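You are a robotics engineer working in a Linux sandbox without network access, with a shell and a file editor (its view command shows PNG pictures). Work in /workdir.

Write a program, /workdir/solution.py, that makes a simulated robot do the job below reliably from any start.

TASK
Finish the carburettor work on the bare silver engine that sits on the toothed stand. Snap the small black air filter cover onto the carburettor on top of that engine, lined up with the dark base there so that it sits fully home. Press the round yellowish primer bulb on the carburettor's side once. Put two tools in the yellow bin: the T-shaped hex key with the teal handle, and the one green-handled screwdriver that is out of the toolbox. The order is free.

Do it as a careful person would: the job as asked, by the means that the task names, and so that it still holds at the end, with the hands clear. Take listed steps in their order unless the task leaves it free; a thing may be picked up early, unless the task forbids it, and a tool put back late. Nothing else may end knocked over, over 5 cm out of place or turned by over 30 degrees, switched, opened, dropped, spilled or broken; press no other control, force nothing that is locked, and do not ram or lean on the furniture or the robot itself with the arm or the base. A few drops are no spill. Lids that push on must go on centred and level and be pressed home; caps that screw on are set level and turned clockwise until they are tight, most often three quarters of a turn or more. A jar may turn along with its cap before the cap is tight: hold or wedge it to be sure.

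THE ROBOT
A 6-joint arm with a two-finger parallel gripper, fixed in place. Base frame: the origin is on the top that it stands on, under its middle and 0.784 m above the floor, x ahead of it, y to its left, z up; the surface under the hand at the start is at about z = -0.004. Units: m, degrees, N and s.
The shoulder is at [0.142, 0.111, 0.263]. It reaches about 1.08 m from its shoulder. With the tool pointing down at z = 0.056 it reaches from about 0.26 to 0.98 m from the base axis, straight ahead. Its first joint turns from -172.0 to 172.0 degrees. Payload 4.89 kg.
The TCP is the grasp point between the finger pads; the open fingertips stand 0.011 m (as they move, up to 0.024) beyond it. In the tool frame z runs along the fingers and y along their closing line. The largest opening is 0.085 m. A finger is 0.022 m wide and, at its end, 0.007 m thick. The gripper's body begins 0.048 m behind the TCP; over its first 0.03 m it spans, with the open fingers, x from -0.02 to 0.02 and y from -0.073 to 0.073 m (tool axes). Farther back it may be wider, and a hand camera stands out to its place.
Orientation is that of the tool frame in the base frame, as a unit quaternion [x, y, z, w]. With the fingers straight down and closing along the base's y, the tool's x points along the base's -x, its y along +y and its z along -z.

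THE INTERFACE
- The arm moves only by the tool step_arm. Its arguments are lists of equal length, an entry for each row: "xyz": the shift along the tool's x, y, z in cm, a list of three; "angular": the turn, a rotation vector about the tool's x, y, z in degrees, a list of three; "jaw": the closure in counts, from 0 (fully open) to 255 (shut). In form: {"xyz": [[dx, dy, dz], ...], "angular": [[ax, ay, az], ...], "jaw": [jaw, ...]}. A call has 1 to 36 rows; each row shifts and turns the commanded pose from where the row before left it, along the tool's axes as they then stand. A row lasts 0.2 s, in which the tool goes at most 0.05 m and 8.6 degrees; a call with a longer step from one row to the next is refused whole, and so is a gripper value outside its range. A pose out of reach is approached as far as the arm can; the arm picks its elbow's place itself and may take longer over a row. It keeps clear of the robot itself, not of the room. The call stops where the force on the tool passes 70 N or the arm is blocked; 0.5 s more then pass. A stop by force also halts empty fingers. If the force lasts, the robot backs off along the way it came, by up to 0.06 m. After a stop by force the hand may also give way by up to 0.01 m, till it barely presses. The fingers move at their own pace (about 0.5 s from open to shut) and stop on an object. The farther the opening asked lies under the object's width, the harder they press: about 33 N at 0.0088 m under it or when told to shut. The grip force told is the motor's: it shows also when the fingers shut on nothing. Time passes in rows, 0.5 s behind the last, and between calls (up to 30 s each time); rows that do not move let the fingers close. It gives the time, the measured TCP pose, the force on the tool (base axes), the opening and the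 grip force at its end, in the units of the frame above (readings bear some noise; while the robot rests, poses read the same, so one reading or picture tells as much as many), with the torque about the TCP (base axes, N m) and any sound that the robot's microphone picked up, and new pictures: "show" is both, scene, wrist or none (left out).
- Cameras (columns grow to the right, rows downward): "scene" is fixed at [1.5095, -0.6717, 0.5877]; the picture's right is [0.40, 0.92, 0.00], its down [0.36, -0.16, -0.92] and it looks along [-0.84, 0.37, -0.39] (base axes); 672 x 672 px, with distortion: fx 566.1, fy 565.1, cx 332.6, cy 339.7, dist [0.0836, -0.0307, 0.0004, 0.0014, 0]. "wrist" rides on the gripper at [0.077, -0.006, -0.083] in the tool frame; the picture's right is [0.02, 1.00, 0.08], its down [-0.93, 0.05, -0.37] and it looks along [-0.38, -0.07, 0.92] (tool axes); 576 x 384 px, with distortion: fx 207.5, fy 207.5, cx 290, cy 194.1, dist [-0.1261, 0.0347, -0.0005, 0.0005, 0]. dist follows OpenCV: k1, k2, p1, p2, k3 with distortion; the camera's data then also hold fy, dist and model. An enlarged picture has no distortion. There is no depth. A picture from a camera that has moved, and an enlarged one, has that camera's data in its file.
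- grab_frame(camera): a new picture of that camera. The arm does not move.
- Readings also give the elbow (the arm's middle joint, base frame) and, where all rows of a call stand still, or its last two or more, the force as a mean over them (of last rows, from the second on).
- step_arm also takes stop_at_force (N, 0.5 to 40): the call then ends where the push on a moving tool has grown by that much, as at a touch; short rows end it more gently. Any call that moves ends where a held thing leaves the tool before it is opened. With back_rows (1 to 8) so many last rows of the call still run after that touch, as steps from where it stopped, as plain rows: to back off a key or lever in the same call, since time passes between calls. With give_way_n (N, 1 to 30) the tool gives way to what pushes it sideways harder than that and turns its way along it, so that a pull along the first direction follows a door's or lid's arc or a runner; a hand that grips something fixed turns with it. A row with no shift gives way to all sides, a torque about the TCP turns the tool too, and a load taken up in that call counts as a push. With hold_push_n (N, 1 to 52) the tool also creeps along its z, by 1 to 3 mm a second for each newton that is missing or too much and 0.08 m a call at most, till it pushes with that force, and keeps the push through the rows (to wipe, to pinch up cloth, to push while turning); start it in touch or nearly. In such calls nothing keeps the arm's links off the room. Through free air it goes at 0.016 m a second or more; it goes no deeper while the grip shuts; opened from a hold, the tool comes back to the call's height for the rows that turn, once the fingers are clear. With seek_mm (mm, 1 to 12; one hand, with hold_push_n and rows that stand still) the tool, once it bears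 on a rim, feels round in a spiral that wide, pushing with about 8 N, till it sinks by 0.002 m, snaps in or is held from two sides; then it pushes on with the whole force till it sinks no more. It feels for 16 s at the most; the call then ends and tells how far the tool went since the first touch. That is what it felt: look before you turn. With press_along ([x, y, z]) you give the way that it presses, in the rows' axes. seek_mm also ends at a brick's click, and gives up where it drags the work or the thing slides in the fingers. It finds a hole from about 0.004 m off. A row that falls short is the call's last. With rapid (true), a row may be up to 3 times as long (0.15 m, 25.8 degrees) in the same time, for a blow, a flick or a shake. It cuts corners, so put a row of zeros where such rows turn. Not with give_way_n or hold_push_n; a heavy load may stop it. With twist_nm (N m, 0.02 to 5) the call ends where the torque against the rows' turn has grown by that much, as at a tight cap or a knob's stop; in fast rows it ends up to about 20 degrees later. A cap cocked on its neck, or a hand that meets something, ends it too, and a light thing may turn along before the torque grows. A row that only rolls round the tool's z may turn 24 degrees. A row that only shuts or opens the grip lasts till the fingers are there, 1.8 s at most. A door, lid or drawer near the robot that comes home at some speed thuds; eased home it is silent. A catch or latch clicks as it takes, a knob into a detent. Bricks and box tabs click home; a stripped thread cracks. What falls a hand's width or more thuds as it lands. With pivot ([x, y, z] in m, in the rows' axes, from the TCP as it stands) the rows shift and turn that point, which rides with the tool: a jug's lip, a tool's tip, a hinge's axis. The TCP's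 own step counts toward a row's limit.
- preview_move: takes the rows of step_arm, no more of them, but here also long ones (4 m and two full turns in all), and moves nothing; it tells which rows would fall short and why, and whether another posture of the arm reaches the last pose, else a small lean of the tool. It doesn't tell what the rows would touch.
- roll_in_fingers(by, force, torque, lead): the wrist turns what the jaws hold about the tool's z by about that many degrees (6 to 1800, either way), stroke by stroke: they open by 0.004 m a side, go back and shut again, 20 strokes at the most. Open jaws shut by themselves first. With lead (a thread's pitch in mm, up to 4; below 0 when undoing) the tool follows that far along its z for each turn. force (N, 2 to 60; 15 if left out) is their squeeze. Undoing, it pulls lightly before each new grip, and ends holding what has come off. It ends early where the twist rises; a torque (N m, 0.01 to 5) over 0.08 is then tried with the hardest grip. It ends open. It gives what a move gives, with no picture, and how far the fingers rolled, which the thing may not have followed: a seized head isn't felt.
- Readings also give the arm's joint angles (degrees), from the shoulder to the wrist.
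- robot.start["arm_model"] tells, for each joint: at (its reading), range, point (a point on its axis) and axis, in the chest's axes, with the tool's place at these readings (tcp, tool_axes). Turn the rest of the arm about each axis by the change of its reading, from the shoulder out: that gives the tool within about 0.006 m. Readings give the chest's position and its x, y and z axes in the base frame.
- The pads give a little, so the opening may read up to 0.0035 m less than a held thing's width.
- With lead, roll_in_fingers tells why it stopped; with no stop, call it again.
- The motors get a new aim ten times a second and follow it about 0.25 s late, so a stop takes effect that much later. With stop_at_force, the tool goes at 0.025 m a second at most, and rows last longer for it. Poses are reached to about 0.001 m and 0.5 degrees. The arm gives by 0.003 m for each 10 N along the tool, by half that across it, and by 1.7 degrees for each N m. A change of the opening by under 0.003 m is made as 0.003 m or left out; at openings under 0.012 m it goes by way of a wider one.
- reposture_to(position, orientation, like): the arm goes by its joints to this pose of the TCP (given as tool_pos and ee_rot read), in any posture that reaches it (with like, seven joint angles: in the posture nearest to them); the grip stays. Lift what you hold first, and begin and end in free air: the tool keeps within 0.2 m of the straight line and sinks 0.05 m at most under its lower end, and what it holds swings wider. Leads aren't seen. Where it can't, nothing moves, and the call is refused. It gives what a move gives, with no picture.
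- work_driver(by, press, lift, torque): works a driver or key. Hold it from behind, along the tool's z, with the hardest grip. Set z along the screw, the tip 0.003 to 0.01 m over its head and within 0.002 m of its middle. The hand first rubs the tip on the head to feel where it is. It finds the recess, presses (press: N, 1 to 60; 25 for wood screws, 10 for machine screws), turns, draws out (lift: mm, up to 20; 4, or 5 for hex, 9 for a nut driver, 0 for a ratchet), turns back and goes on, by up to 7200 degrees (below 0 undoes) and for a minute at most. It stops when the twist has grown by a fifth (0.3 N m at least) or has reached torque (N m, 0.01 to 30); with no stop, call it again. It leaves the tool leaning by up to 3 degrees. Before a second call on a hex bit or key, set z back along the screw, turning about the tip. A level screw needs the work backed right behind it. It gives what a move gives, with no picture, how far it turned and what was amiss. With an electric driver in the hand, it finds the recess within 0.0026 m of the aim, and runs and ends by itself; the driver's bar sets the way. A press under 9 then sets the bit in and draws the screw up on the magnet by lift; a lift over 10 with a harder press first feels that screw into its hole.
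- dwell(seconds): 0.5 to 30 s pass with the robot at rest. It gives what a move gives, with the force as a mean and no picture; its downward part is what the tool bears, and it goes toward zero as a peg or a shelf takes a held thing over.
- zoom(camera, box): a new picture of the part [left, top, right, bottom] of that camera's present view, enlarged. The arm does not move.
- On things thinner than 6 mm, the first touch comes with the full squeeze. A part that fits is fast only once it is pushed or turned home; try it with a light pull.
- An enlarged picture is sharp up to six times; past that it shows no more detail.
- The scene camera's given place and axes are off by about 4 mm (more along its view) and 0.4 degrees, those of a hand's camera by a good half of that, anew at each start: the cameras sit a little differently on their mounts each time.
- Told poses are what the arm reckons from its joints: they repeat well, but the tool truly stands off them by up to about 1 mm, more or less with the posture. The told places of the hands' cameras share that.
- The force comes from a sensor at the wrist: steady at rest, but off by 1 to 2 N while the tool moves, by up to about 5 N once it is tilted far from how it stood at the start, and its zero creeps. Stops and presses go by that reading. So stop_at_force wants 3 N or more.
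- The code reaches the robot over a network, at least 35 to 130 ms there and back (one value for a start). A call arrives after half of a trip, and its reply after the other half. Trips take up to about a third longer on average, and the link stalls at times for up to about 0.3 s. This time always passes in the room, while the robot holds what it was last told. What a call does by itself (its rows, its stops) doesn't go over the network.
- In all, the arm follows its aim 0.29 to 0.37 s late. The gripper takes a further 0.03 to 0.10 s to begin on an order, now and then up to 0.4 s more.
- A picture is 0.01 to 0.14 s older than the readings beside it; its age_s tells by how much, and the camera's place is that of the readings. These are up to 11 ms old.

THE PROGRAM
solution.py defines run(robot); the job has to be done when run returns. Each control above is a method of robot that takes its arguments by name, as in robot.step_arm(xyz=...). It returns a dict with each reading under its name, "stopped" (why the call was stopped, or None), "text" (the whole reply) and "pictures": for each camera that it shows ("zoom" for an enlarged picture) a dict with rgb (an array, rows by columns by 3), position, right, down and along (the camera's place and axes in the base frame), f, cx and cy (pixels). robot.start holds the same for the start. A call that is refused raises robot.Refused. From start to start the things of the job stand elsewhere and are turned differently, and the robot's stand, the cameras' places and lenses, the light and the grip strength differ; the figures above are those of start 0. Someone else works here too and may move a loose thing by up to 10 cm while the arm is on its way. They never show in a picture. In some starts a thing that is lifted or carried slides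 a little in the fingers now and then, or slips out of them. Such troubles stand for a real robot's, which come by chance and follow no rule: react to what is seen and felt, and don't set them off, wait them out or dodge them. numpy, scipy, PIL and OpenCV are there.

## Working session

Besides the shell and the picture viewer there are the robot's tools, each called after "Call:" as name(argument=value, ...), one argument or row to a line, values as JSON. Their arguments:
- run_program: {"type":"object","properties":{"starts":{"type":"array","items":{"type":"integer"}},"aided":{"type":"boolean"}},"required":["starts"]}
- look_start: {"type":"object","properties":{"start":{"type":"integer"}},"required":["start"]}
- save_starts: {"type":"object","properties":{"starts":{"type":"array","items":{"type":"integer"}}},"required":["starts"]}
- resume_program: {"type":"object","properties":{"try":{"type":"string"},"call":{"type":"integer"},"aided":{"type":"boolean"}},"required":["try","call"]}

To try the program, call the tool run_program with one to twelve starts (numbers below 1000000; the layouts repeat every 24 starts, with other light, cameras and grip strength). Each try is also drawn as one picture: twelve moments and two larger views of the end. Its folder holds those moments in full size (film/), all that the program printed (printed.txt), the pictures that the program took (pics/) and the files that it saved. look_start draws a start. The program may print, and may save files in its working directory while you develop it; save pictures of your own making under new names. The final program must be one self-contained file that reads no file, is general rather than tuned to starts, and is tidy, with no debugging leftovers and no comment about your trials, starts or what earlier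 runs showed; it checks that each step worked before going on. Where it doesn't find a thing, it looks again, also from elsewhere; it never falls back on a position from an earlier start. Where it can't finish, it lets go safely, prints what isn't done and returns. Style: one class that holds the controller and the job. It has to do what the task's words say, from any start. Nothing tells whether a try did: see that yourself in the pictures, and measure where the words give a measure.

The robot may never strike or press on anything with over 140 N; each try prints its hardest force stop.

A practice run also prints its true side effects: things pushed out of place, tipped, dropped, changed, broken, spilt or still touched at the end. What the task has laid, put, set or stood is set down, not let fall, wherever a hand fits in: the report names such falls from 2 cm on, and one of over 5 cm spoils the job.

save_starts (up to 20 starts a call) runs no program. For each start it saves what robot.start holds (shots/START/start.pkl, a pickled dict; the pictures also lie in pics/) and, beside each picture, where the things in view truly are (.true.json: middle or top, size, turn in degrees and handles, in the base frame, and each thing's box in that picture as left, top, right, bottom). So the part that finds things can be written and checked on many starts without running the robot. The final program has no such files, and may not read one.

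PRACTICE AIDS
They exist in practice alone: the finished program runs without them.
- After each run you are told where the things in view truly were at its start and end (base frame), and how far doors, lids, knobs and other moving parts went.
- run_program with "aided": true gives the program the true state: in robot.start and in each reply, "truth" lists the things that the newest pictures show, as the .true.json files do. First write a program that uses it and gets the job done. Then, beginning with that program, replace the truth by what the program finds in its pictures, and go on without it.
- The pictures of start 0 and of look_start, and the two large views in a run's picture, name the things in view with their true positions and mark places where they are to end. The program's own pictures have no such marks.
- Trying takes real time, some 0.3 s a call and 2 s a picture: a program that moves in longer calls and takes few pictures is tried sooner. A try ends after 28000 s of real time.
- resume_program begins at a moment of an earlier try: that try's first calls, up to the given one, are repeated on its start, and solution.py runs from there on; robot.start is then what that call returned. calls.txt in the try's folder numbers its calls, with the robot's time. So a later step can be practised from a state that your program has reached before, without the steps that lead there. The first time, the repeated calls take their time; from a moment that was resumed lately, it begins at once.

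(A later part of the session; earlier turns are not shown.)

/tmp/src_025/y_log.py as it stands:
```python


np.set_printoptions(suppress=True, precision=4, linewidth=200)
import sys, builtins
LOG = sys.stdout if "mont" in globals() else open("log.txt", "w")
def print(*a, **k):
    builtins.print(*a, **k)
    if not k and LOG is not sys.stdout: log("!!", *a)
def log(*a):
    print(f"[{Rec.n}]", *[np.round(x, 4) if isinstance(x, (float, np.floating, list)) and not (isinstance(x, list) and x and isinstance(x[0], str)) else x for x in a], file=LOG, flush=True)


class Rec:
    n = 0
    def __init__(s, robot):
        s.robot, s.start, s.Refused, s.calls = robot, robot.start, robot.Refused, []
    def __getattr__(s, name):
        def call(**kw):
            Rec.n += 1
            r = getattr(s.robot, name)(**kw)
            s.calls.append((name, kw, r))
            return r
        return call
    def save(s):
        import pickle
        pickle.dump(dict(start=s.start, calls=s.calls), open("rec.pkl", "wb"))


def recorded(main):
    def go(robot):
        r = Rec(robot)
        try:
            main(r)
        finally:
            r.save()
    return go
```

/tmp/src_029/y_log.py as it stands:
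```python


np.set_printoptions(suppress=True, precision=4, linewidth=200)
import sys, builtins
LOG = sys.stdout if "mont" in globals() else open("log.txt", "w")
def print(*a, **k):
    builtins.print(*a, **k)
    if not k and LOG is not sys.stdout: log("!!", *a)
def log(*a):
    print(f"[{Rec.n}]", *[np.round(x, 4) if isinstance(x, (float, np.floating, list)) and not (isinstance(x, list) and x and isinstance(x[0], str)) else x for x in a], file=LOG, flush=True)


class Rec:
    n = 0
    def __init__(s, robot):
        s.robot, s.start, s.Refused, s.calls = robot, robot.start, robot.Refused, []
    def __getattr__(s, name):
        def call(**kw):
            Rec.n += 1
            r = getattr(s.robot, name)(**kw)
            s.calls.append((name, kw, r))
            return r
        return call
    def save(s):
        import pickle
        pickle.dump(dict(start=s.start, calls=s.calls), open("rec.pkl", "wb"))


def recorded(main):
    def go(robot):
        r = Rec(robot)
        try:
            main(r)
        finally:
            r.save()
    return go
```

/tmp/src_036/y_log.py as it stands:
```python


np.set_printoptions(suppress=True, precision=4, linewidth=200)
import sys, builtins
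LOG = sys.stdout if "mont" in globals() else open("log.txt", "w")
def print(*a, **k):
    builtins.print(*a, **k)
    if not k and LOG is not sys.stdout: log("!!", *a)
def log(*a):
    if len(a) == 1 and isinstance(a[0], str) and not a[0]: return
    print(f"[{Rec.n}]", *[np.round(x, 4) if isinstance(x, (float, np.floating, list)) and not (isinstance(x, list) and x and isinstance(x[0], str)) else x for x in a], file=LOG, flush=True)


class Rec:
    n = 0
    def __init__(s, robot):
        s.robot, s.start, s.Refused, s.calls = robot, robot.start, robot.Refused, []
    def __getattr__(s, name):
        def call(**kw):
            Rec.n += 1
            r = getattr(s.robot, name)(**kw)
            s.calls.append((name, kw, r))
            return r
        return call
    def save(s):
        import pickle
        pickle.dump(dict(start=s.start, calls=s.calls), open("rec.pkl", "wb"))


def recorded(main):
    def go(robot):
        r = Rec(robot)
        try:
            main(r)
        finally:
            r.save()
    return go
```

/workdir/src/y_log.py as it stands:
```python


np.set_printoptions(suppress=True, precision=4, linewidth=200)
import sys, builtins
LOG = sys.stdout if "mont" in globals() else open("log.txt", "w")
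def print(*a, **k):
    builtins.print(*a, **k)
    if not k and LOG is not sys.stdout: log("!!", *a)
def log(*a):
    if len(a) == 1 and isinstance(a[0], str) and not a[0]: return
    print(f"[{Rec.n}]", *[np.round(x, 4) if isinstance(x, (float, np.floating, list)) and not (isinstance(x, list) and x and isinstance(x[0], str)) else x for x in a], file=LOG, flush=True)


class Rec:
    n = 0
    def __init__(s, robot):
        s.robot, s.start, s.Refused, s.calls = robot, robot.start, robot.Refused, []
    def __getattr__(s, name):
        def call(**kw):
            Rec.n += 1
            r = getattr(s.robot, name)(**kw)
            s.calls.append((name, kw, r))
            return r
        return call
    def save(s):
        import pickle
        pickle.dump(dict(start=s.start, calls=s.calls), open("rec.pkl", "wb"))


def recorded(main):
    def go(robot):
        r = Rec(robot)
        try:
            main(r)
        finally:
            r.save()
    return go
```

Call:
run_program(
  starts=[20,76,77,78,79,80,81,82],
  aided=true,
)

```text
start 20: the program ran to its end; ended at 325 s after 155 calls; force stops 0; side effects: none; picture: runs/042_start20/film.png
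truly, at the start (base frame, m): carburettor middle [0.851, -0.231, 0.269], turned -75.0 degrees; primer bulb middle [0.874, -0.267, 0.266], slid to -0.0 (shut 0.0, open 0.006); four millimetre tee hex key middle [0.717, -0.617, 0.009], turned -44.0 degrees; parts bin middle [0.467, -0.394, 0.061], turned -68.0 degrees; short green screwdriver middle [0.71, -0.3, 0.008], turned -58.0 degrees; choke lever middle [0.814, -0.238, 0.278], turned to 0.0 degrees (shut 0.0, open 40.0); stop switch wire middle [0.851, -0.131, 0.212]; tin lid middle [0.542, 0.207, 0.095], turned -25.0 degrees
truly, at the end (base frame, m): carburettor middle [0.85, -0.23, 0.269], turned -74.0 degrees; primer bulb middle [0.873, -0.266, 0.266], slid to -0.0 (shut 0.0, open 0.006); four millimetre tee hex key middle [0.44, -0.412, 0.012], turned -138.0 degrees; parts bin middle [0.467, -0.394, 0.061], turned -68.0 degrees; short green screwdriver middle [0.407, -0.372, 0.012], turned 42.0 degrees; air filter cover middle [0.844, -0.227, 0.303], turned 104.0 degrees; choke lever middle [0.813, -0.237, 0.278], turned to 0.0 degrees (shut 0.0, open 40.0); intake block middle [0.865, -0.236, 0.241], turned -74.0 degrees; starter cup middle [0.827, -0.238, 0.202], turned to -0.0 degrees (shut 0.0, open 360.0); bare engine middle [0.842, -0.231, 0.205], turned -74.0 degrees; stop switch wire middle [0.851, -0.131, 0.212]; sprocket engine stand middle [0.854, -0.24, 0.07], turned -40.0 degrees
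truly, parts that move: primer bulb slides from 0 (shut) to 6 (open) mm: -0 at the start, -0 to 5.7 on the way, -0 at the end; choke lever turns from 0 (shut) to 40 (open) degrees: 0 at the start, 0 to 0 on the way, 0 at the end; starter cup turns from 0 (shut) to 360 (open) degrees: 0 at the start, 0 to 0 on the way, -0 at the end; throttle lever turns from 0 (shut) to 60 (open) degrees: -0 at the start, -0 to -0 on the way, -0 at the end; teal pliers handle turns from 0 (shut) to 32 (open) degrees: -0 at the start, -0 to -0 on the way, -0 at the end; red pliers handle turns from 0 (shut) to 32 (open) degrees: 0 at the start, 0 to 0 on the way, 0 at the end

start 76: the program ran to its end; ended at 358 s after 159 calls; force stops 0; side effects: none; picture: runs/042_start76/film.png
truly, at the start (base frame, m): carburettor middle [0.459, -0.17, 0.261], turned 60.0 degrees; primer bulb middle [0.469, -0.128, 0.258], slid to -0.0 (shut 0.0, open 0.006); four millimetre tee hex key middle [0.788, 0.2, 0.001], turned 92.0 degrees; parts bin middle [0.79, -0.562, 0.054], turned -6.0 degrees; short green screwdriver middle [0.798, -0.35, 0.0], turned -114.0 degrees; left carburettor screw middle [0.459, -0.169, 0.258], turned 60.0 degrees; choke lever middle [0.49, -0.191, 0.271], turned to 0.0 degrees (shut 0.0, open 40.0); right carburettor screw middle [0.446, -0.143, 0.258], turned 60.0 degrees; throttle lever middle [0.436, -0.135, 0.258], turned to -0.0 degrees (shut 0.0, open 60.0); intake block middle [0.453, -0.156, 0.233], turned 60.0 degrees; stop switch wire middle [0.387, -0.24, 0.204]; starter cup middle [0.48, -0.182, 0.194], turned to 0.0 degrees (shut 0.0, open 360.0); bare engine middle [0.466, -0.176, 0.197], turned 60.0 degrees; spark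 plug middle [0.395, -0.115, 0.182], turned 60.0 degrees; sprocket engine stand middle [0.463, -0.16, 0.062], turned 95.0 degrees
truly, at the end (base frame, m): carburettor middle [0.459, -0.171, 0.261], turned 60.0 degrees; primer bulb middle [0.468, -0.129, 0.258], slid to -0.0 (shut 0.0, open 0.006); parts bin middle [0.79, -0.562, 0.054], turned -6.0 degrees; air filter cover middle [0.46, -0.177, 0.296], turned -121.0 degrees; choke lever middle [0.489, -0.192, 0.271], turned to 0.0 degrees (shut 0.0, open 40.0); throttle lever middle [0.436, -0.136, 0.258], turned to -0.0 degrees (shut 0.0, open 60.0); intake block middle [0.452, -0.156, 0.233], turned 60.0 degrees; starter cup middle [0.48, -0.182, 0.194], turned to 0.0 degrees (shut 0.0, open 360.0); bare engine middle [0.465, -0.176, 0.197], turned 60.0 degrees; stop switch wire middle [0.387, -0.24, 0.204]; spark plug middle [0.395, -0.115, 0.182], turned 60.0 degrees; sprocket engine stand middle [0.463, -0.16, 0.062], turned 95.0 degrees
truly, parts that move: primer bulb slides from 0 (shut) to 6 (open) mm: -0 at the start, -0 to 6 on the way, -0 at the end; choke lever turns from 0 (shut) to 40 (open) degrees: 0 at the start, 0 to 0 on the way, 0 at the end; throttle lever turns from 0 (shut) to 60 (open) degrees: -0 at the start, -0 to -0 on the way, -0 at the end; starter cup turns from 0 (shut) to 360 (open) degrees: 0 at the start, 0 to 0 on the way, 0 at the end; teal pliers handle turns from 0 (shut) to 32 (open) degrees: -0 at the start, -0 to -0 on the way, -0 at the end

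start 77: the program ran to its end; ended at 363 s after 167 calls; force stops 0; side effects: none; picture: runs/042_start77/film.png
truly, at the start (base frame, m): carburettor middle [0.693, -0.217, 0.26], turned -85.0 degrees; primer bulb middle [0.708, -0.256, 0.257], slid to -0.0 (shut 0.0, open 0.006); four millimetre tee hex key middle [0.595, -0.734, 0.0], turned -103.0 degrees; parts bin middle [0.297, -0.375, 0.058], turned -170.0 degrees; short green screwdriver middle [0.531, -0.314, -0.001], turned -108.0 degrees
truly, at the end (base frame, m): carburettor middle [0.692, -0.216, 0.26], turned -85.0 degrees; primer bulb middle [0.708, -0.255, 0.257], slid to -0.0 (shut 0.0, open 0.006); four millimetre tee hex key middle [0.288, -0.38, 0.004], turned -100.0 degrees; parts bin middle [0.297, -0.375, 0.058], turned -170.0 degrees; air filter cover middle [0.687, -0.212, 0.294], turned 93.0 degrees; choke lever middle [0.655, -0.217, 0.269], turned to 0.0 degrees (shut 0.0, open 40.0); throttle lever middle [0.731, -0.231, 0.257], turned to -0.0 degrees (shut 0.0, open 60.0); intake block middle [0.706, -0.225, 0.232], turned -85.0 degrees; starter cup middle [0.668, -0.219, 0.193], turned to -0.0 degrees (shut 0.0, open 360.0); bare engine middle [0.684, -0.216, 0.196], turned -85.0 degrees; stop switch wire middle [0.712, -0.118, 0.203]; spark plug middle [0.776, -0.226, 0.181], turned -85.0 degrees; sprocket engine stand middle [0.695, -0.227, 0.061], turned -50.0 degrees
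truly, parts that move: primer bulb slides from 0 (shut) to 6 (open) mm: -0 at the start, -0 to 6 on the way, -0 at the end; choke lever turns from 0 (shut) to 40 (open) degrees: 0 at the start, 0 to 0 on the way, 0 at the end; starter cup turns from 0 (shut) to 360 (open) degrees: 0 at the start, 0 to 0 on the way, -0 at the end; throttle lever turns from 0 (shut) to 60 (open) degrees: -0 at the start, -0 to -0 on the way, -0 at the end

start 78: the program ran to its end; ended at 334 s after 158 calls; force stops 0; side effects: none; picture: runs/042_start78/film.png
truly, at the start (base frame, m): carburettor middle [0.437, -0.268, 0.26], turned 50.0 degrees; primer bulb middle [0.453, -0.229, 0.257], slid to -0.0 (shut 0.0, open 0.006); four millimetre tee hex key middle [0.814, 0.095, 0.0], turned -120.0 degrees; parts bin middle [0.835, -0.581, 0.057], turned -142.0 degrees; short green screwdriver middle [0.487, -0.48, -0.001], turned 89.0 degrees; choke lever middle [0.463, -0.295, 0.269], turned to 0.0 degrees (shut 0.0, open 40.0); left carburettor screw middle [0.437, -0.268, 0.257], turned 50.0 degrees; right carburettor screw middle [0.429, -0.24, 0.257], turned 50.0 degrees; throttle lever middle [0.421, -0.231, 0.257], turned to -0.0 degrees (shut 0.0, open 60.0); intake block middle [0.433, -0.253, 0.232], turned 50.0 degrees; stop switch wire middle [0.354, -0.325, 0.203]; starter cup middle [0.456, -0.284, 0.193], turned to 0.0 degrees (shut 0.0, open 360.0); bare engine middle [0.442, -0.275, 0.196], turned 50.0 degrees; spark plug middle [0.384, -0.203, 0.181], turned 50.0 degrees; sprocket engine stand middle [0.443, -0.26, 0.061], turned 85.0 degrees
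truly, at the end (base frame, m): carburettor middle [0.436, -0.27, 0.26], turned 49.0 degrees; primer bulb middle [0.453, -0.231, 0.257], slid to -0.0 (shut 0.0, open 0.006); parts bin middle [0.835, -0.581, 0.057], turned -142.0 degrees; air filter cover middle [0.437, -0.277, 0.294], turned -130.0 degrees; choke lever middle [0.463, -0.297, 0.269], turned to 0.0 degrees (shut 0.0, open 40.0); intake block middle [0.433, -0.254, 0.232], turned 50.0 degrees; starter cup middle [0.456, -0.284, 0.193], turned to 0.0 degrees (shut 0.0, open 360.0); bare engine middle [0.442, -0.275, 0.196], turned 51.0 degrees; stop switch wire middle [0.354, -0.326, 0.203]; sprocket engine stand middle [0.443, -0.26, 0.061], turned 85.0 degrees
truly, parts that move: primer bulb slides from 0 (shut) to 6 (open) mm: -0 at the start, -0 to 6 on the way, -0 at the end; choke lever turns from 0 (shut) to 40 (open) degrees: 0 at the start, 0 to 0 on the way, 0 at the end; throttle lever turns from 0 (shut) to 60 (open) degrees: -0 at the start, -0 to -0 on the way, -0 at the end; starter cup turns from 0 (shut) to 360 (open) degrees: 0 at the start, 0 to 0 on the way, 0 at the end; red pliers handle turns from 0 (shut) to 32 (open) degrees: 0 at the start, 0 to 0 on the way, 0 at the end

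start 79: the program ran to its end; ended at 350 s after 170 calls; force stops 0; side effects: none; picture: runs/042_start79/film.png
truly, at the start (base frame, m): carburettor middle [0.472, -0.214, 0.266], turned 56.0 degrees; primer bulb middle [0.484, -0.173, 0.262], slid to -0.0 (shut 0.0, open 0.006); four millimetre tee hex key middle [0.665, 0.074, 0.005], turned -136.0 degrees; parts bin middle [0.734, -0.668, 0.062], turned -159.0 degrees; short green screwdriver middle [0.867, -0.185, 0.004], turned 21.0 degrees; throttle lever middle [0.452, -0.178, 0.262], turned to -0.0 degrees (shut 0.0, open 60.0); spark plug boot middle [0.615, 0.229, 0.149], turned 111.0 degrees; ignition lead middle [0.583, 0.199, 0.127]; left carburettor screw middle [0.472, -0.214, 0.262], turned 56.0 degrees; intake block middle [0.467, -0.199, 0.237], turned 56.0 degrees; spark plug middle [0.412, -0.154, 0.186], turned 56.0 degrees; choke lever middle [0.501, -0.238, 0.275], turned to 0.0 degrees (shut 0.0, open 40.0); spare engine spark plug middle [0.616, 0.235, 0.129], turned 111.0 degrees
truly, at the end (base frame, m): carburettor middle [0.47, -0.215, 0.266], turned 55.0 degrees; primer bulb middle [0.483, -0.174, 0.262], slid to -0.0 (shut 0.0, open 0.006); four millimetre tee hex key middle [0.742, -0.646, 0.009], turned -49.0 degrees; parts bin middle [0.734, -0.668, 0.062], turned -159.0 degrees; short green screwdriver middle [0.709, -0.687, 0.008], turned -84.0 degrees; air filter cover middle [0.472, -0.221, 0.3], turned -125.0 degrees; choke lever middle [0.499, -0.238, 0.275], turned to 0.0 degrees (shut 0.0, open 40.0); throttle lever middle [0.45, -0.179, 0.262], turned to -0.0 degrees (shut 0.0, open 60.0); intake block middle [0.466, -0.2, 0.237],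 turned 56.0 degrees; starter cup middle [0.492, -0.227, 0.198], turned to -0.0 degrees (shut 0.0, open 360.0); bare engine middle [0.478, -0.22, 0.201], turned 56.0 degrees; stop switch wire middle [0.395, -0.279, 0.208]; spark plug middle [0.412, -0.155, 0.186], turned 56.0 degrees; sprocket engine stand middle [0.477, -0.205, 0.066], turned 91.0 degrees
truly, parts that move: primer bulb slides from 0 (shut) to 6 (open) mm: -0 at the start, -0 to 6 on the way, -0 at the end; throttle lever turns from 0 (shut) to 60 (open) degrees: -0 at the start, -0 to -0 on the way, -0 at the end; choke lever turns from 0 (shut) to 40 (open) degrees: 0 at the start, 0 to 0 on the way, 0 at the end; starter cup turns from 0 (shut) to 360 (open) degrees: 0 at the start, 0 to 0 on the way, -0 at the end

start 80: the program ran to its end; ended at 341 s after 160 calls; force stops 0; side effects: none; picture: runs/042_start80/film.png
truly, at the start (base frame, m): carburettor middle [0.647, -0.116, 0.261], turned -83.0 degrees; primer bulb middle [0.664, -0.154, 0.257], slid to -0.0 (shut 0.0, open 0.006); four millimetre tee hex key middle [0.691, -0.665, 0.0], turned 143.0 degrees; parts bin middle [0.28, -0.241, 0.059], turned -6.0 degrees; short green screwdriver middle [0.475, -0.441, 0.0], turned -12.0 degrees; choke lever middle [0.609, -0.117, 0.27], turned to 0.0 degrees (shut 0.0, open 40.0); throttle lever middle [0.685, -0.129, 0.257], turned to -0.0 degrees (shut 0.0, open 60.0); intake block middle [0.66, -0.123, 0.232], turned -83.0 degrees
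truly, at the end (base frame, m): carburettor middle [0.648, -0.115, 0.261], turned -83.0 degrees; primer bulb middle [0.665, -0.154, 0.257], slid to -0.0 (shut 0.0, open 0.006); four millimetre tee hex key middle [0.282, -0.236, 0.004], turned 73.0 degrees; parts bin middle [0.28, -0.241, 0.059], turned -6.0 degrees; short green screwdriver middle [0.242, -0.22, 0.004], turned -117.0 degrees; air filter cover middle [0.643, -0.111, 0.295], turned 97.0 degrees; choke lever middle [0.611, -0.117, 0.27], turned to 0.0 degrees (shut 0.0, open 40.0); throttle lever middle [0.687, -0.129, 0.257], turned to -0.0 degrees (shut 0.0, open 60.0); intake block middle [0.661, -0.123, 0.232], turned -83.0 degrees; starter cup middle [0.622, -0.119, 0.193], turned to -0.0 degrees (shut 0.0, open 360.0); bare engine middle [0.638, -0.115, 0.196], turned -83.0 degrees; stop switch wire middle [0.662, -0.016, 0.203]; spark plug middle [0.731, -0.121, 0.181], turned -83.0 degrees; sprocket engine stand middle [0.649, -0.125, 0.061], turned -48.0 degrees
truly, parts that move: primer bulb slides from 0 (shut) to 6 (open) mm: -0 at the start, -0 to 6 on the way, -0 at the end; choke lever turns from 0 (shut) to 40 (open) degrees: 0 at the start, 0 to 0 on the way, 0 at the end; throttle lever turns from 0 (shut) to 60 (open) degrees: -0 at the start, -0 to -0 on the way, -0 at the end; starter cup turns from 0 (shut) to 360 (open) degrees: 0 at the start, 0 to 0 on the way, -0 at the end

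start 81: the program ran to its end; ended at 357 s after 183 calls; force stops 0; side effects: none; picture: runs/042_start81/film.png
truly, at the start (base frame, m): carburettor middle [0.52, -0.189, 0.266], turned 57.0 degrees; primer bulb middle [0.531, -0.149, 0.263], slid to -0.0 (shut 0.0, open 0.006); four millimetre tee hex key middle [0.791, 0.285, 0.005], turned 177.0 degrees; parts bin middle [0.819, -0.438, 0.055], turned 159.0 degrees; short green screwdriver middle [0.875, -0.051, 0.005], turned -68.0 degrees; choke lever middle [0.549, -0.212, 0.275], turned to 0.0 degrees (shut 0.0, open 40.0); left carburettor screw middle [0.519, -0.189, 0.263], turned 57.0 degrees; stop switch wire middle [0.444, -0.255, 0.209]; right carburettor screw middle [0.509, -0.162, 0.263], turned 57.0 degrees; throttle lever middle [0.499, -0.154, 0.263], turned to -0.0 degrees (shut 0.0, open 60.0); intake block middle [0.514, -0.175, 0.238], turned 57.0 degrees; starter cup middle [0.541, -0.202, 0.199], turned to 0.0 degrees (shut 0.0, open 360.0); bare engine middle [0.526, -0.196, 0.202], turned 57.0 degrees; spark plug middle [0.459, -0.131, 0.187], turned 57.0 degrees; sprocket engine stand middle [0.524, -0.18, 0.067], turned 92.0 degrees; air filter cover middle [0.383, -0.348, 0.01], turned 92.0 degrees
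truly, at the end (base frame, m): carburettor middle [0.519, -0.191, 0.266], turned 57.0 degrees; primer bulb middle [0.531, -0.15, 0.263], slid to -0.0 (shut 0.0, open 0.006); parts bin middle [0.819, -0.438, 0.055], turned 159.0 degrees; air filter cover middle [0.521, -0.197, 0.3], turned -123.0 degrees; choke lever middle [0.549, -0.214, 0.275], turned to 0.0 degrees (shut 0.0, open 40.0); right carburettor screw middle [0.508, -0.162, 0.263], turned 57.0 degrees; throttle lever middle [0.498, -0.155, 0.263], turned to -0.0 degrees (shut 0.0, open 60.0); intake block middle [0.514, -0.175, 0.238], turned 57.0 degrees; starter cup middle [0.54, -0.202, 0.199], turned to 0.0 degrees (shut 0.0, open 360.0); bare engine middle [0.526, -0.196, 0.202], turned 57.0 degrees; stop switch wire middle [0.444, -0.256, 0.209]; spark plug middle [0.458, -0.131, 0.187], turned 57.0 degrees; sprocket engine stand middle [0.524, -0.18, 0.067], turned 92.0 degrees
truly, parts that move: primer bulb slides from 0 (shut) to 6 (open) mm: -0 at the start, -0 to 6 on the way, -0 at the end; choke lever turns from 0 (shut) to 40 (open) degrees: 0 at the start, 0 to 0 on the way, 0 at the end; throttle lever turns from 0 (shut) to 60 (open) degrees: -0 at the start, -0 to -0 on the way, -0 at the end; starter cup turns from 0 (shut) to 360 (open) degrees: 0 at the start, 0 to 0 on the way, 0 at the end

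start 82: the program ran to its end; ended at 446 s after 215 calls; force stops 0; side effects: none; picture: runs/042_start82/film.png
truly, at the start (base frame, m): carburettor middle [0.419, -0.61, 0.268], turned -122.0 degrees; primer bulb middle [0.408, -0.651, 0.264], slid to -0.0 (shut 0.0, open 0.006); four millimetre tee hex key middle [0.174, -1.061, 0.007], turned -55.0 degrees; parts bin middle [0.068, -0.503, 0.057], turned -7.0 degrees; short green screwdriver middle [0.183, -0.482, 0.007], turned -99.0 degrees; choke lever middle [0.389, -0.588, 0.277], turned to 0.0 degrees (shut 0.0, open 40.0)
truly, at the end (base frame, m): carburettor middle [0.421, -0.61, 0.268], turned -123.0 degrees; primer bulb middle [0.409, -0.651, 0.264], slid to -0.0 (shut 0.0, open 0.006); parts bin middle [0.067, -0.504, 0.057], turned -8.0 degrees; air filter cover middle [0.419, -0.604, 0.302], turned 58.0 degrees; choke lever middle [0.391, -0.587, 0.277], turned to 0.0 degrees (shut 0.0, open 40.0); throttle lever middle [0.442, -0.645, 0.264], turned to -0.0 degrees (shut 0.0, open 60.0); intake block middle [0.426, -0.624, 0.239], turned -121.0 degrees; starter cup middle [0.398, -0.598, 0.2], turned to 0.0 degrees (shut 0.0, open 360.0); bare engine middle [0.413, -0.604, 0.204], turned -121.0 degrees; stop switch wire middle [0.492, -0.542, 0.21]; spark plug middle [0.482, -0.666, 0.188], turned -121.0 degrees; sprocket engine stand middle [0.414, -0.619, 0.068], turned -87.0 degrees
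truly, parts that move: primer bulb slides from 0 (shut) to 6 (open) mm: -0 at the start, -0 to 6 on the way, -0 at the end; choke lever turns from 0 (shut) to 40 (open) degrees: 0 at the start, 0 to 0 on the way, 0 at the end; starter cup turns from 0 (shut) to 360 (open) degrees: 0 at the start, 0 to 0 on the way, 0 at the end; throttle lever turns from 0 (shut) to 60 (open) degrees: -0 at the start, -0 to -0 on the way, -0 at the end
```

```bash
cd /workdir && cat mk.sh && wc -l src/*.py && python chk.py 042
```

```text
#!/bin/bash
# usage: mk.sh [main-file]
cd /workdir; cat src/[a-w]_*.py src/y_log.py ${1:-src/z_main.py} > solution.py; python -c "import ast;ast.parse(open('solution.py').read())"
   64 src/a_head.py
  103 src/b_vision.py
  247 src/b_z_edges.py
  280 src/c_motion.py
  288 src/d_cam.py
  217 src/e_handle.py
  276 src/f_job.py
   60 src/x_collect.py
   37 src/y_log.py
    4 src/z_main.py
 1576 total
042_start20 155 {'key': [6, -31, 12], 'drv': [-42, -47, 12]} 49:click 148:snap | F21 
042_start76 159 {'key': [21, -8, 13], 'drv': [-3, -22, 18]} 51:click 154:snap | F24 ['138:stopped in row 16: the force']
042_start77 167 {'key': [9, 3, 13], 'drv': [-11, 41, 12]} 59:click 162:snap | F21 
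042_start78 158 {'key': [-12, -27, 13], 'drv': [29, 0, 12]} 50:click 153:snap | F20 
042_start79 170 {'key': [-15, -17, 13], 'drv': [30, 8, 12]} 58:click 166:snap | F24 
042_start80 160 {'key': [1, 5, 13], 'drv': [-39, 16, 13]} 49:click 156:snap | F19 ['138:stopped in row 16: the force']
042_start81 183 {'key': [-19, -10, 12], 'drv': [0, -57, 12]} 50:click 178:snap | F30 
042_start82 215 {'key': [-16, 31, 13], 'drv': [3, -51, 23]} 49:click 211:snap | F24 
```

```bash
cd /workdir && cat src/a_head.py src/b_vision.py src/b_z_edges.py
```

```text
"""Carburettor job: two tools into the yellow bin, primer bulb pressed, filter cover snapped on."""
from itertools import islice
from types import SimpleNamespace

import cv2
import numpy as np
from scipy import ndimage
from scipy.optimize import least_squares, minimize
from scipy.spatial import Delaunay, cKDTree
from scipy.spatial.transform import Rotation

MM = 0.001
UP = np.array([0.0, 0.0, 1.0])
FLAT = np.array([1.0, 1.0, 0.0])
HOVER = 0.07  # height over a grip from which the last look is taken
SNUG = 0.005  # how much the fingers stay open for the last of the way down to a thing
RELEASE = 0.012  # how much the fingers open to let go
MAST = np.array([-0.089, -0.166])  # the robot's own mast; the arm's links stay 0.06 m from its axis
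STATIONS = np.radians(np.arange(-115, 81, 30))  # bearings at which the bench is scanned
JOINT_SWEEP = np.array([0.8, 0.8, 0.5, 0.3, 0.25, 0.1])  # how far the hand moves for a radian of each joint


# ---------------------------------------------------------------- geometry

def unit(v):
    return v / np.linalg.norm(v, axis=-1, keepdims=True)


def turn(vector):
    """Rotation matrix of a rotation vector."""
    return Rotation.from_rotvec(vector).as_matrix()


def about_z(angle):
    return turn(np.multiply.outer(angle, UP))


def hand_axes(yaw, pitch=0.0, roll=0.0):
    """Fingers down and the tool's x along yaw; then leaned about the tool's x and y."""
    return about_z(yaw) @ turn(np.multiply.outer(np.pi + roll, [1, 0, 0])) @ turn(np.multiply.outer(pitch, [0, 1, 0]))


def apart(a, b):
    """Distance as seen from above."""
    return np.hypot(a[..., 0] - b[..., 0], a[..., 1] - b[..., 1])


def heading(v):
    return np.arctan2(v[..., 1], v[..., 0])


def along_line(corners, step):
    """Evenly spaced points on a polyline."""
    corners = np.asarray(corners, float)
    run = np.r_[0, np.cumsum(np.linalg.norm(np.diff(corners, axis=0), axis=1))]
    at = np.linspace(0, run[-1], max(2, int(run[-1] / step) + 1))
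    return np.stack([np.interp(at, run, column) for column in corners.T], axis=1)


def tip_reach(opening):
    """How far the fingertips stand beyond the TCP at this opening."""
    return np.interp(opening / MM, [0, 18, 31, 45, 58, 72, 85], [23.4, 23.7, 22.9, 21.2, 18.9, 15, 10.5]) * MM


# ---------------------------------------------------------------- pictures

def make_view(picture):
    """A picture without lens distortion, with its camera's data."""
    rgb = np.ascontiguousarray(picture["rgb"], np.uint8)
    f, centre = picture["f"], np.array([picture["cx"], picture["cy"]])
    if picture.get("dist") is not None:
        lens = np.array([[f, 0, centre[0]], [0, picture.get("fy", f), centre[1]], [0, 0, 1]])
        plain = np.array([[f, 0, centre[0]], [0, f, centre[1]], [0, 0, 1]])
        rgb = cv2.undistort(rgb, lens, np.array(picture["dist"], float), None, plain)
    axes = np.array([picture["right"], picture["down"], picture["along"]], float).T
    return SimpleNamespace(rgb=rgb, f=f, centre=centre, pos=np.array(picture["position"], float), axes=axes,
                           open=np.ones(rgb.shape[:2], np.uint8))


def remounted(view, mount):
    """The view with its camera shifted by mount[:3] and turned by mount[3:], in its own axes."""
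    return SimpleNamespace(**{**vars(view), "pos": view.pos + view.axes @ mount[:3], "axes": view.axes @ turn(mount[3:])})


def coloured(rgb, colour):
    """Which pixels have a colour; that is a list of shades, each a range of hue and a least saturation."""
    hue, saturation, value = cv2.split(cv2.cvtColor(rgb.astype(np.float32), cv2.COLOR_RGB2HSV))
    shades = [(hue > low) & (hue < high) & (saturation > least) for low, high, least in colour]
    return np.any(shades, axis=0) & (saturation * value > 11)


def project(view, points):
    local = (points - view.pos) @ view.axes
    return view.f * local[..., :2] / np.maximum(local[..., 2:], 1e-3) + view.centre


def rays(view, pixels):
    flat = (np.asarray(pixels, float) - view.centre) / view.f
    return np.concatenate([flat, np.ones_like(flat[..., :1])], -1) @ view.axes.T


def on_level(view, pixels, height):
    """Where the pixels' rays meet a level plane."""
    ray = rays(view, pixels)
    return view.pos + ray * (height - view.pos[2]) / np.minimum(ray[..., 2:], -1e-3)


def sample(image, pixels, order=cv2.INTER_LINEAR):
    """The image at a 2-D array of pixel positions; zero outside it."""
    return cv2.remap(image, np.clip(pixels, -9, 9999).astype(np.float32), None, order)


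def stereo(left, right):
    """A depth picture (zero where unknown) from two views a few centimetres apart, with its points."""
    base = right.pos - left.pos
    x = unit(base)
    y = unit(np.cross(left.axes[:, 2], x))
    scan = SimpleNamespace(f=left.f, centre=left.centre, pos=left.pos, axes=np.stack([x, y, np.cross(x, y)], 1))
    rows, columns = np.indices(left.open.shape)
    ray = rays(scan, np.stack([columns, rows], -1))
    seen = [project(view, view.pos + ray) for view in (left, right)]
    images = [np.pad(sample(view.rgb, at), ((0, 0), (80, 0), (0, 0))) for view, at in zip((left, right), seen)]
    matcher = cv2.StereoSGBM_create(0, 80, 5, P1=300, P2=1500, disp12MaxDiff=1, preFilterCap=63, uniquenessRatio=20,
                                    speckleWindowSize=80, speckleRange=1, mode=cv2.STEREO_SGBM_MODE_HH)
    shift = matcher.compute(*images)[:, 80:] / 16
    free = [sample(view.open, at, cv2.INTER_NEAREST) > 0 for view, at in zip((left, right), seen)]
    good = (shift > 4) & (columns > shift + 2) & free[0] & free[1][rows, np.clip(columns - shift, 0, columns).astype(int)]
    good &= ndimage.maximum_filter(shift, 3) - ndimage.minimum_filter(np.where(good, shift, 99), 3) < 1.5
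    scan.depth = np.where(good, left.f * np.linalg.norm(base) / np.maximum(shift, 1), 0).astype(np.float32)
    scan.nearest = ndimage.minimum_filter(np.where(good, scan.depth, 9), 3) % 9
    scan.points = thinned(left.pos + ray[good] * scan.depth[good, None], 0.008, 3)
    scan.noise = 0.008 + 0.07 * ((scan.points - scan.pos) @ scan.axes[:, 2]) ** 2
    return scan


def thinned(points, cell, least=1):
    """The mean point of each cell that holds at least so many points."""
    keys = (np.floor(points / cell).astype(np.int64) + 4096) @ [2 ** 26, 2 ** 13, 1]
    _, index, count = np.unique(keys, return_inverse=True, return_counts=True)
    means = np.stack([np.bincount(index, column) for column in points.T], -1) / count[:, None]
    return means[count >= least]


def agreed(points, scans):
    """The points that the scans confirm rather than see through; near scans count most."""
    votes = np.zeros(len(points))
    for scan in scans:
        depth = (points - scan.pos) @ scan.axes[:, 2]
        pixels = np.round(project(scan, points)).astype(int)
        within = (depth > 0.1) & (pixels >= 0).all(1) & (pixels < scan.depth.shape[::-1]).all(1)
        column, row = pixels[within].T
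        depth = depth[within]
        slack = 0.008 + 0.07 * depth ** 2
        met, passed = abs(scan.depth[row, column] - depth) < slack, scan.nearest[row, column] > depth + 1.5 * slack
        votes[within] += (met - 1.5 * passed) / np.maximum(depth, 0.3) ** 2
    return points[votes > 0]


def standing(scans, table):
    """The points of what stands on the bench."""
    everything, noise = np.vstack([scan.points for scan in scans]), np.hstack([scan.noise for scan in scans])
    points = agreed(thinned(everything[(everything[:, 2] > table + noise) & (noise < 0.15)], 0.007), scans)
    near = cKDTree(everything[:, :2]).query(points[:, :2], 16)[1]
    raised = np.average(everything[near, 2] > table + 0.01, weights=noise[near] ** -2, axis=1)
    return points[(raised > 0.7) | (points[:, 2] > table + 0.05)]


# ---------------------------------------------------------------- edge models

def loop(discs, z):
    """The closed outline round some discs (x, y, radius) at a height."""
    discs = np.array(discs, float)
    ways = about_z(np.linspace(0, 2 * np.pi, 97))[:, :2, 0]
    outer = discs[np.argmax(ways @ discs[:, :2].T + discs[:, 2], axis=1)]
    return np.c_[outer[:, :2] + outer[:, 2:] * ways, np.full(len(ways), z)]


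def frame(left, right, near, far, radius, z):
    """A rectangle with rounded corners."""
    return loop([(x, y, radius) for x in (left + radius, right - radius) for y in (near + radius, far - radius)], z)


def edges(lines, step=2.0):
    """Polylines in millimetres as short pieces (start, end) in metres."""
    runs = [along_line(line, step) * MM for line in lines]
    return np.concatenate([np.stack([run[:-1], run[1:]], 1) for run in runs])


def placed(model, pose):
    """Model points set at x, y, z and yaw."""
    cos, sin = np.cos(pose[3]), np.sin(pose[3])
    return model @ np.array([[cos, sin, 0], [-sin, cos, 0], [0, 0, 1]]) + pose[:3]


def edge_field(rgb, grain):
    """Edges as vectors at twice their angle, evened out over strong and weak contrast."""
    tone = cv2.GaussianBlur(np.log(rgb + np.float32(20)), (0, 0), grain)
    slope = (cv2.Sobel(tone, -1, 0, 1) - 1j * cv2.Sobel(tone, -1, 1, 0)) * grain / 8
    doubled = (slope * slope).mean(-1)
    power = abs(doubled)
    doubled /= np.sqrt((power + 1e-9) * (cv2.GaussianBlur(power, (0, 0), 4 * grain) + 0.012 ** 2))
    return np.dstack([doubled.real, doubled.imag]).astype(np.float32)


def edge_support(view, field, pieces):
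    """For each piece, how well the picture shows an edge along it."""
    ends = project(view, pieces)
    angle = 2 * heading(ends[:, 1] - ends[:, 0])
    seen = sample(field, ends.mean(1)[None])[0]
    return seen[:, 0] * np.cos(angle) + seen[:, 1] * np.sin(angle)


def climb(merit, start, steps):
    """The nearby values with the greatest merit, and that merit."""
    simplex = np.vstack([np.zeros(len(start)), np.eye(len(start))])
    best = minimize(lambda v: -merit(start + v * steps), simplex[0], method="Nelder-Mead",
                    options=dict(initial_simplex=simplex, xatol=0.03, fatol=1e-3, adaptive=True))
    return start + best.x * steps, -best.fun


def visible_edges(shape, view, place):
    """A shape's marks and the outline of its convex solids, as the view shows them."""
    seen = [project(view, place(solid * MM)).astype(np.float32) for solid in shape.solids]
    hulls = [cv2.convexHull(corners, returnPoints=False).ravel() for corners in seen]
    pieces = [shape.marks]
    for solid, hull in zip(shape.solids, hulls):
        outline = edges([solid[np.r_[hull, hull[0]]]], shape.step)
        middles = project(view, place(outline.mean(1))).tolist()
        depth = [[cv2.pointPolygonTest(corners[other], at, True) for at in middles] for corners, other in zip(seen, hulls)]
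        pieces.append(outline[np.max(depth, axis=0) < 0.6])
    pieces = np.concatenate(pieces)
    return pieces[sample(view.open, project(view, place(pieces.mean(1)))[None], cv2.INTER_NEAREST)[0] > 0]


def fit_edges(views, shape, place, values, steps, blurs):
    """Fit place(points, values) of a shape to the edges in the views, from coarse to fine (blurs in mm)."""
    merit = 0.0
    for blur in np.multiply(blurs, MM):
        terms = []
        for view in views:
            pieces = visible_edges(shape, view, lambda points: place(points, values))
            if len(pieces) > 20:
                grain = blur * view.f / np.linalg.norm(place(pieces, values).mean((0, 1)) - view.pos)
                terms.append((view, edge_field(view.rgb, max(0.7, grain)), pieces))
        if not terms:
            return values, 0.0
        values, merit = climb(lambda v: np.hstack([edge_support(view, field, place(pieces, v))
                                                   for view, field, pieces in terms]).mean(), values, np.multiply(steps, blur))
    return values, merit


def fit_lying(view, shape, guess, blurs):
    """The pose of a shape on the level of a guess, and its merit."""
    values, merit = fit_edges([view], shape, lambda points, v: placed(points, np.insert(v, 2, guess[2])),
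                              guess[[0, 1, 3]], [1, 1, 20], blurs)
    return np.insert(values, 2, guess[2]), merit


def search_edges(views, pieces, around, reach, cell):
    """Poses of a flat edge model on the level of a point and within reach of it, the best first."""
    size = int(np.linalg.norm(pieces[..., :2], axis=-1).max() / cell) + 2
    half = int(reach / cell) + size
    grid = around + cell * np.dstack([*np.mgrid[-half:half + 1, -half:half + 1][::-1], np.zeros([2 * half + 1] * 2)])
    field, weight = 0, 0.01
    for view in views:
        pixels = project(view, grid + pieces[..., 2].mean() * UP)
        soft = cv2.GaussianBlur(view.rgb, (0, 0), 0.4 * cell * view.f / np.linalg.norm(around - view.pos))
        free = cv2.erode(sample(view.open, pixels, cv2.INTER_NEAREST), np.ones((7, 7)))[..., None]
        field, weight = field + edge_field(sample(soft, pixels), 0.9) * free, weight + free
    field = cv2.GaussianBlur(field / weight ** 0.75, (0, 0), 0.7).astype(np.float32)
    merit = yaws = np.full([2 * (half - size) + 1] * 2, -1.0)
    for yaw in np.radians(np.arange(0, 360, 3 if size > 30 else 6)):
        ends = placed(pieces, np.array([0, 0, 0, yaw]))
        column, row = np.round(ends.mean(1)[:, :2] / cell + size).astype(int).T
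        angle = 2 * heading(ends[:, 1] - ends[:, 0])
        stencil = np.zeros((2 * size + 1, 2 * size + 1, 2), np.float32)
        np.add.at(stencil, (row, column), np.c_[np.cos(angle), np.sin(angle)] / len(pieces))
        match = cv2.matchTemplate(field, stencil, cv2.TM_CCORR)
        merit, yaws = np.maximum(merit, match), np.where(match > merit, yaw, yaws)
    peaks = np.argwhere((merit == ndimage.maximum_filter(merit, size)) & (merit > 0.1))
    peaks = sorted(map(tuple, peaks), key=lambda peak: -merit[peak])
    return [np.r_[grid[row + size, column + size], yaws[row, column]] for row, column in peaks[:8]]


def patches(view, kind, table):
    """Patches of a thing's colour and about its size, as (misfit, pose on the bench)."""
    mask = (coloured(view.rgb, kind.colour) * view.open).astype(np.uint8)
    _, labels, stats, _ = cv2.connectedComponentsWithStats(cv2.morphologyEx(mask, cv2.MORPH_CLOSE, np.ones((3, 3))))
    for label in np.flatnonzero(stats[1:, cv2.CC_STAT_AREA] >= 20) + 1:
        points = on_level(view, np.argwhere(labels == label)[:, ::-1], table + kind.patch[2])[:, :2]
        spread, axes = np.linalg.eigh(np.cov(points.T))
        misfit = np.hypot(*(np.log(np.sqrt(12 * abs(spread[::-1]) + 1e-9) / kind.patch[:2]) * [1.5, 1]))
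        if misfit < 0.9:
            yield misfit, np.r_[points.mean(0), table, heading(axes[:, 0])]


# ---------------------------------------------------------------- the things
# Each in its own frame, in millimetres. marks and solids are what a camera sees of it, balls the room that it
# takes; a grip is x, y, the tool's heading in degrees, the width between the fingers and a cost.

def profile(half, z):
    """Both sides of an outline that is mirrored about the x axis."""
    return edges([[(x, side * y, z) for x, y in half] for side in (1, -1)])


def block(*values):
    """All combinations of the values, one in each row."""
    return np.stack(np.meshgrid(*values, indexing="ij"), -1).reshape(-1, len(values)).astype(float)


SCREWS_AND_HOLES = SimpleNamespace(solids=[], marks=edges([
    loop([(4.6, 4.9, 4.5)], 0.4), loop([(21.6, 28.9, 4.5)], 0.4), loop([(13, 17, 5.6)], -1.5),
    frame(-6.3, 4.6, -33.6, -27.6, 0.5, -1), frame(11.8, 21.5, -29.6, -24.6, 0.5, -1)]))
BASE = SimpleNamespace(name="carburettor", height=288 * MM, solids=[], marks=np.concatenate([SCREWS_AND_HOLES.marks, edges([
    loop([(-18, -27, 11), (18, -27, 11), (18, 27, 11), (9.3, 18.6, 19), (-11.2, -0.2, 17.6)], 1), loop([(13, 17, 7.9)], -2)])]))
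ENGINE = MM * np.vstack([
    block(np.linspace(-30, 30, 7), np.linspace(-39, 39, 9), (2, -20)), block((-25, 42), range(-40, 41, 10), (-22, -42)),
    along_line([(-18, 73, -48), (-70, 62, -51), (-107, 42, -65), (-123, 20, -88), (-117, -14, -117), (-144, -23, -125)], 8),
    along_line([(21, 70, -99), (21, 115, -99)], 8),
    *[along_line(frame(-62, 66, -86, 74, 4, z), 15) for z in range(-55, -150, -25)],
    *[along_line(loop([(20, 4, 88)], z), 15) for z in range(-150, -280, -25)]])
BULB_TIP = np.array([49.8, 16.8, -22]) * MM
BULB_STROKE = 6 * MM
SEAT = np.array([0, 0, 2 * MM, np.pi])  # the cover's pose on its base

COVER_PLAN = np.array([(side * x, y, 3) for x, y in [(28.5, 37.6), (26, 4), (17, -38.2)] for side in (1, -1)])
COVER = SimpleNamespace(
    name="air filter cover", step=2,
    marks=edges([loop([(0, -17.9, 3.6)], 31.3), 2.3 * about_z(np.radians(range(0, 361, 60)))[..., 0] + (0, -17.9, 31.3)], 0.7),
    solids=[np.vstack([loop(COVER_PLAN, 0), loop(COVER_PLAN, 11.2), loop(COVER_PLAN - [0, 0, 2], 13.2)])[::3],
            np.vstack([frame(-18, 18, -41.2, 38.8, 3, 13.4), frame(-18, 18, -23, 38.8, 3, 24.3),
                       frame(-16, 16, -23, 36.8, 1, 26.3)])[::3]],
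    plan=edges([loop(COVER_PLAN, 10), loop([(0, -18.5, 7)], 25), *[[(x, -15, 22), (x, 36, 22)] for x in (-17, 17)]]),
    balls=np.array([(side * x, y, 12, 12) for x, y in [(21, 31), (19, 16), (17, 1), (13, -15), (10, -31)] for side in (1, -1)]),
    grips=[(0, 8, 90, 60, 0), (0, 1, 90, 59, 0.3), (0, -5, 90, 58, 0.8)], cant=0, top=(0, 4, 26))

UPTURNED_COVER = SimpleNamespace(solids=[], marks=edges([loop(COVER_PLAN - [0, 0, 1], 26.3), loop([(0, -17.9, 7)], 3)]))

GREEN_OR_TEAL = [(95, 208, 0.2)]  # in the light of the yellow bin the two handles look alike
KEY = SimpleNamespace(
    name="hex key", colour=[(152, 208, 0.2)], patch=(0.072, 0.028, 0.009), solids=[],
    marks=profile([(-76, 0), (-76, 32), (-71, 40), (-60, 39), (-57, 33), (-53, 11), (-49, 5.5), (-42, 4.5), (-42, 2.2),
                   (75, 2.2), (75, 0)], 8),
    handle=block((-70, -62), range(-30, 31, 5), [9]),
    balls=np.vstack([block((-68, -63), range(-32, 33, 16), [9], [9]), block(range(-48, 73, 12), [0], [8], [5])]),
    grips=[(-28, 0, 0, 4, 0), (-66, 22, 90, 20, 0.6), (-66, -22, 90, 20, 0.6), (20, 0, 0, 4, 0.7), (58, 0, 0, 4, 1.1)],
    cant=16, top=(-66, 0, 17))

DRIVER = SimpleNamespace(
    name="screwdriver", colour=[(105, 162, 0.27)], patch=(0.058, 0.016, 0.009), solids=[],
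    marks=profile([(-67, 0), (-66, 5), (-59, 9), (-22, 9), (-16, 6.5), (-11, 8.5), (-5, 8.5), (-1, 5), (-1, 2.4),
                   (66, 2.4), (66, 0)], 8),
    handle=block(range(-58, -5, 4), (-4, 4), [8]),
    balls=np.vstack([block(range(-58, -7, 10), [0], [9], [9]), block(range(4, 65, 12), [0], [8], [4])]),
    grips=[(-35, 0, 0, 17, 0), (20, 0, 0, 4, 0.7), (45, 0, 0, 4, 1.1)], cant=16, top=(-35, 0, 18))

BIN = SimpleNamespace(
    name="yellow bin", colour=[(35, 66, 0.42), (29, 66, 0.6)], patch=(0.25, 0.17, 0.085), size=np.array([0.15, 0.24, 0.125]), floor=3 * MM,
    marks=np.zeros((0, 2, 3)), step=6, cant=32,
    solids=[wall * (1 - 0.04 * FLAT * (1 - wall[:, 2:] / 125)) for wall in (
        block((-75, 75), (-120, 120), (0, 70)), block((-75, 75), (110, 120), (0, 125)),
        block((-75, -66), (-120, 120), (0, 125)), block((66, 75), (-120, 120), (0, 125)))],
    walls=np.vstack([block((-72, 72), np.linspace(-117, 117, 36), np.linspace(8, 124, 18)),
                     block(np.linspace(-72, 72, 22), [117], np.linspace(8, 124, 18)),
                     block(np.linspace(-72, 72, 22), [-115], np.linspace(8, 70, 10)),
                     block((-65, 65), [-117], np.linspace(70, 124, 9)), block(np.linspace(-66, 66, 20), [107], [108])]))


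def fit_base(view, guess):
    """The pose of the cover's base, and its merit. The rim comes in last, since it has several edges side by side."""
    ray = np.r_[unit(view.pos - guess[:3]), 0]
    rough = [fit_edges([view], SCREWS_AND_HOLES, placed, guess + nearer * MM * ray, [1, 1, 3, 25], [1.2, 0.5])[0]
             for nearer in range(-20, 21, 10)]
    return max((fit_edges([view], BASE, placed, pose, [1, 1, 3, 25], [0.35]) for pose in rough), key=lambda fit: fit[1])


def yellow_depth(view, guess):
    """For each pixel, how far (m) it lies inside the outline of a yellow patch; glare within one counts as yellow."""
    mask = np.uint8(coloured(view.rgb, BIN.colour))
    outlines = [line for line in cv2.findContours(mask, cv2.RETR_EXTERNAL, cv2.CHAIN_APPROX_SIMPLE)[0] if cv2.contourArea(line) > 300]
    mask, hull = (cv2.drawContours(0 * mask, lines, -1, 1, cv2.FILLED) for lines in (outlines, list(map(cv2.convexHull, outlines))))
    glare = coloured(view.rgb, [(40, 75, 0.12)]) & (view.rgb[..., 1] > 200) | (view.rgb[..., 1] > 245) & (hull > 0)
    mask = np.uint8(ndimage.binary_fill_holes(mask | glare & cv2.dilate(hull, np.ones((7, 7)))))
    inside, outside = (cv2.distanceTransform(part, cv2.DIST_L2, 5) for part in (mask, 1 - mask))
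    pixel = float(np.linalg.norm(guess[:3] + 0.1 * UP - view.pos) / view.f)
    return cv2.GaussianBlur(inside - outside + 0.5 - mask, (0, 0), 0.8) * pixel


def fit_bin(views, guess, size, give):
    """The bin's pose and size (free to differ by a share) from its outline, and the share of it that fits."""
    depths = [yellow_depth(view, guess) for view in views]

    def place(points, v):
        return placed(points * np.exp(v[3:]) * size / BIN.size, np.r_[v[:2], guess[2], v[2]])

    def misses(v, outlines):
        off = [ndimage.map_coordinates(depth, project(view, place(outline, v)).T[::-1], order=1, mode="nearest")
               for view, depth, outline in zip(views, depths, outlines)]
        return np.hstack([*off, np.tile(v[3:] / give * 0.6 * MM, 8)])

    fits = []
    limit = np.repeat([np.inf, 3 * give], 3)
    for flip in np.radians([0, 90, 180, 270]):
        v = np.r_[guess[:2], guess[3] + flip, 0, 0, 0]
        for tolerance in (10, 4, 2, 1):
            outlines = [visible_edges(BIN, view, lambda points: place(points, v)).mean(1) for view in views]
            fit = least_squares(misses, v, args=(outlines,), loss="cauchy", f_scale=tolerance * MM,
                                x_scale=[1, 1, 10, 10, 10, 10], bounds=(-limit, limit), max_nfev=20)
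            v = fit.x
        fits.append((np.exp(-(fit.fun / 0.002) ** 2).mean(), v))
    merit, v = max(fits, key=lambda fit: fit[0])
    return np.r_[v[:2], guess[2], v[2]], np.exp(v[3:]) * size, merit
```

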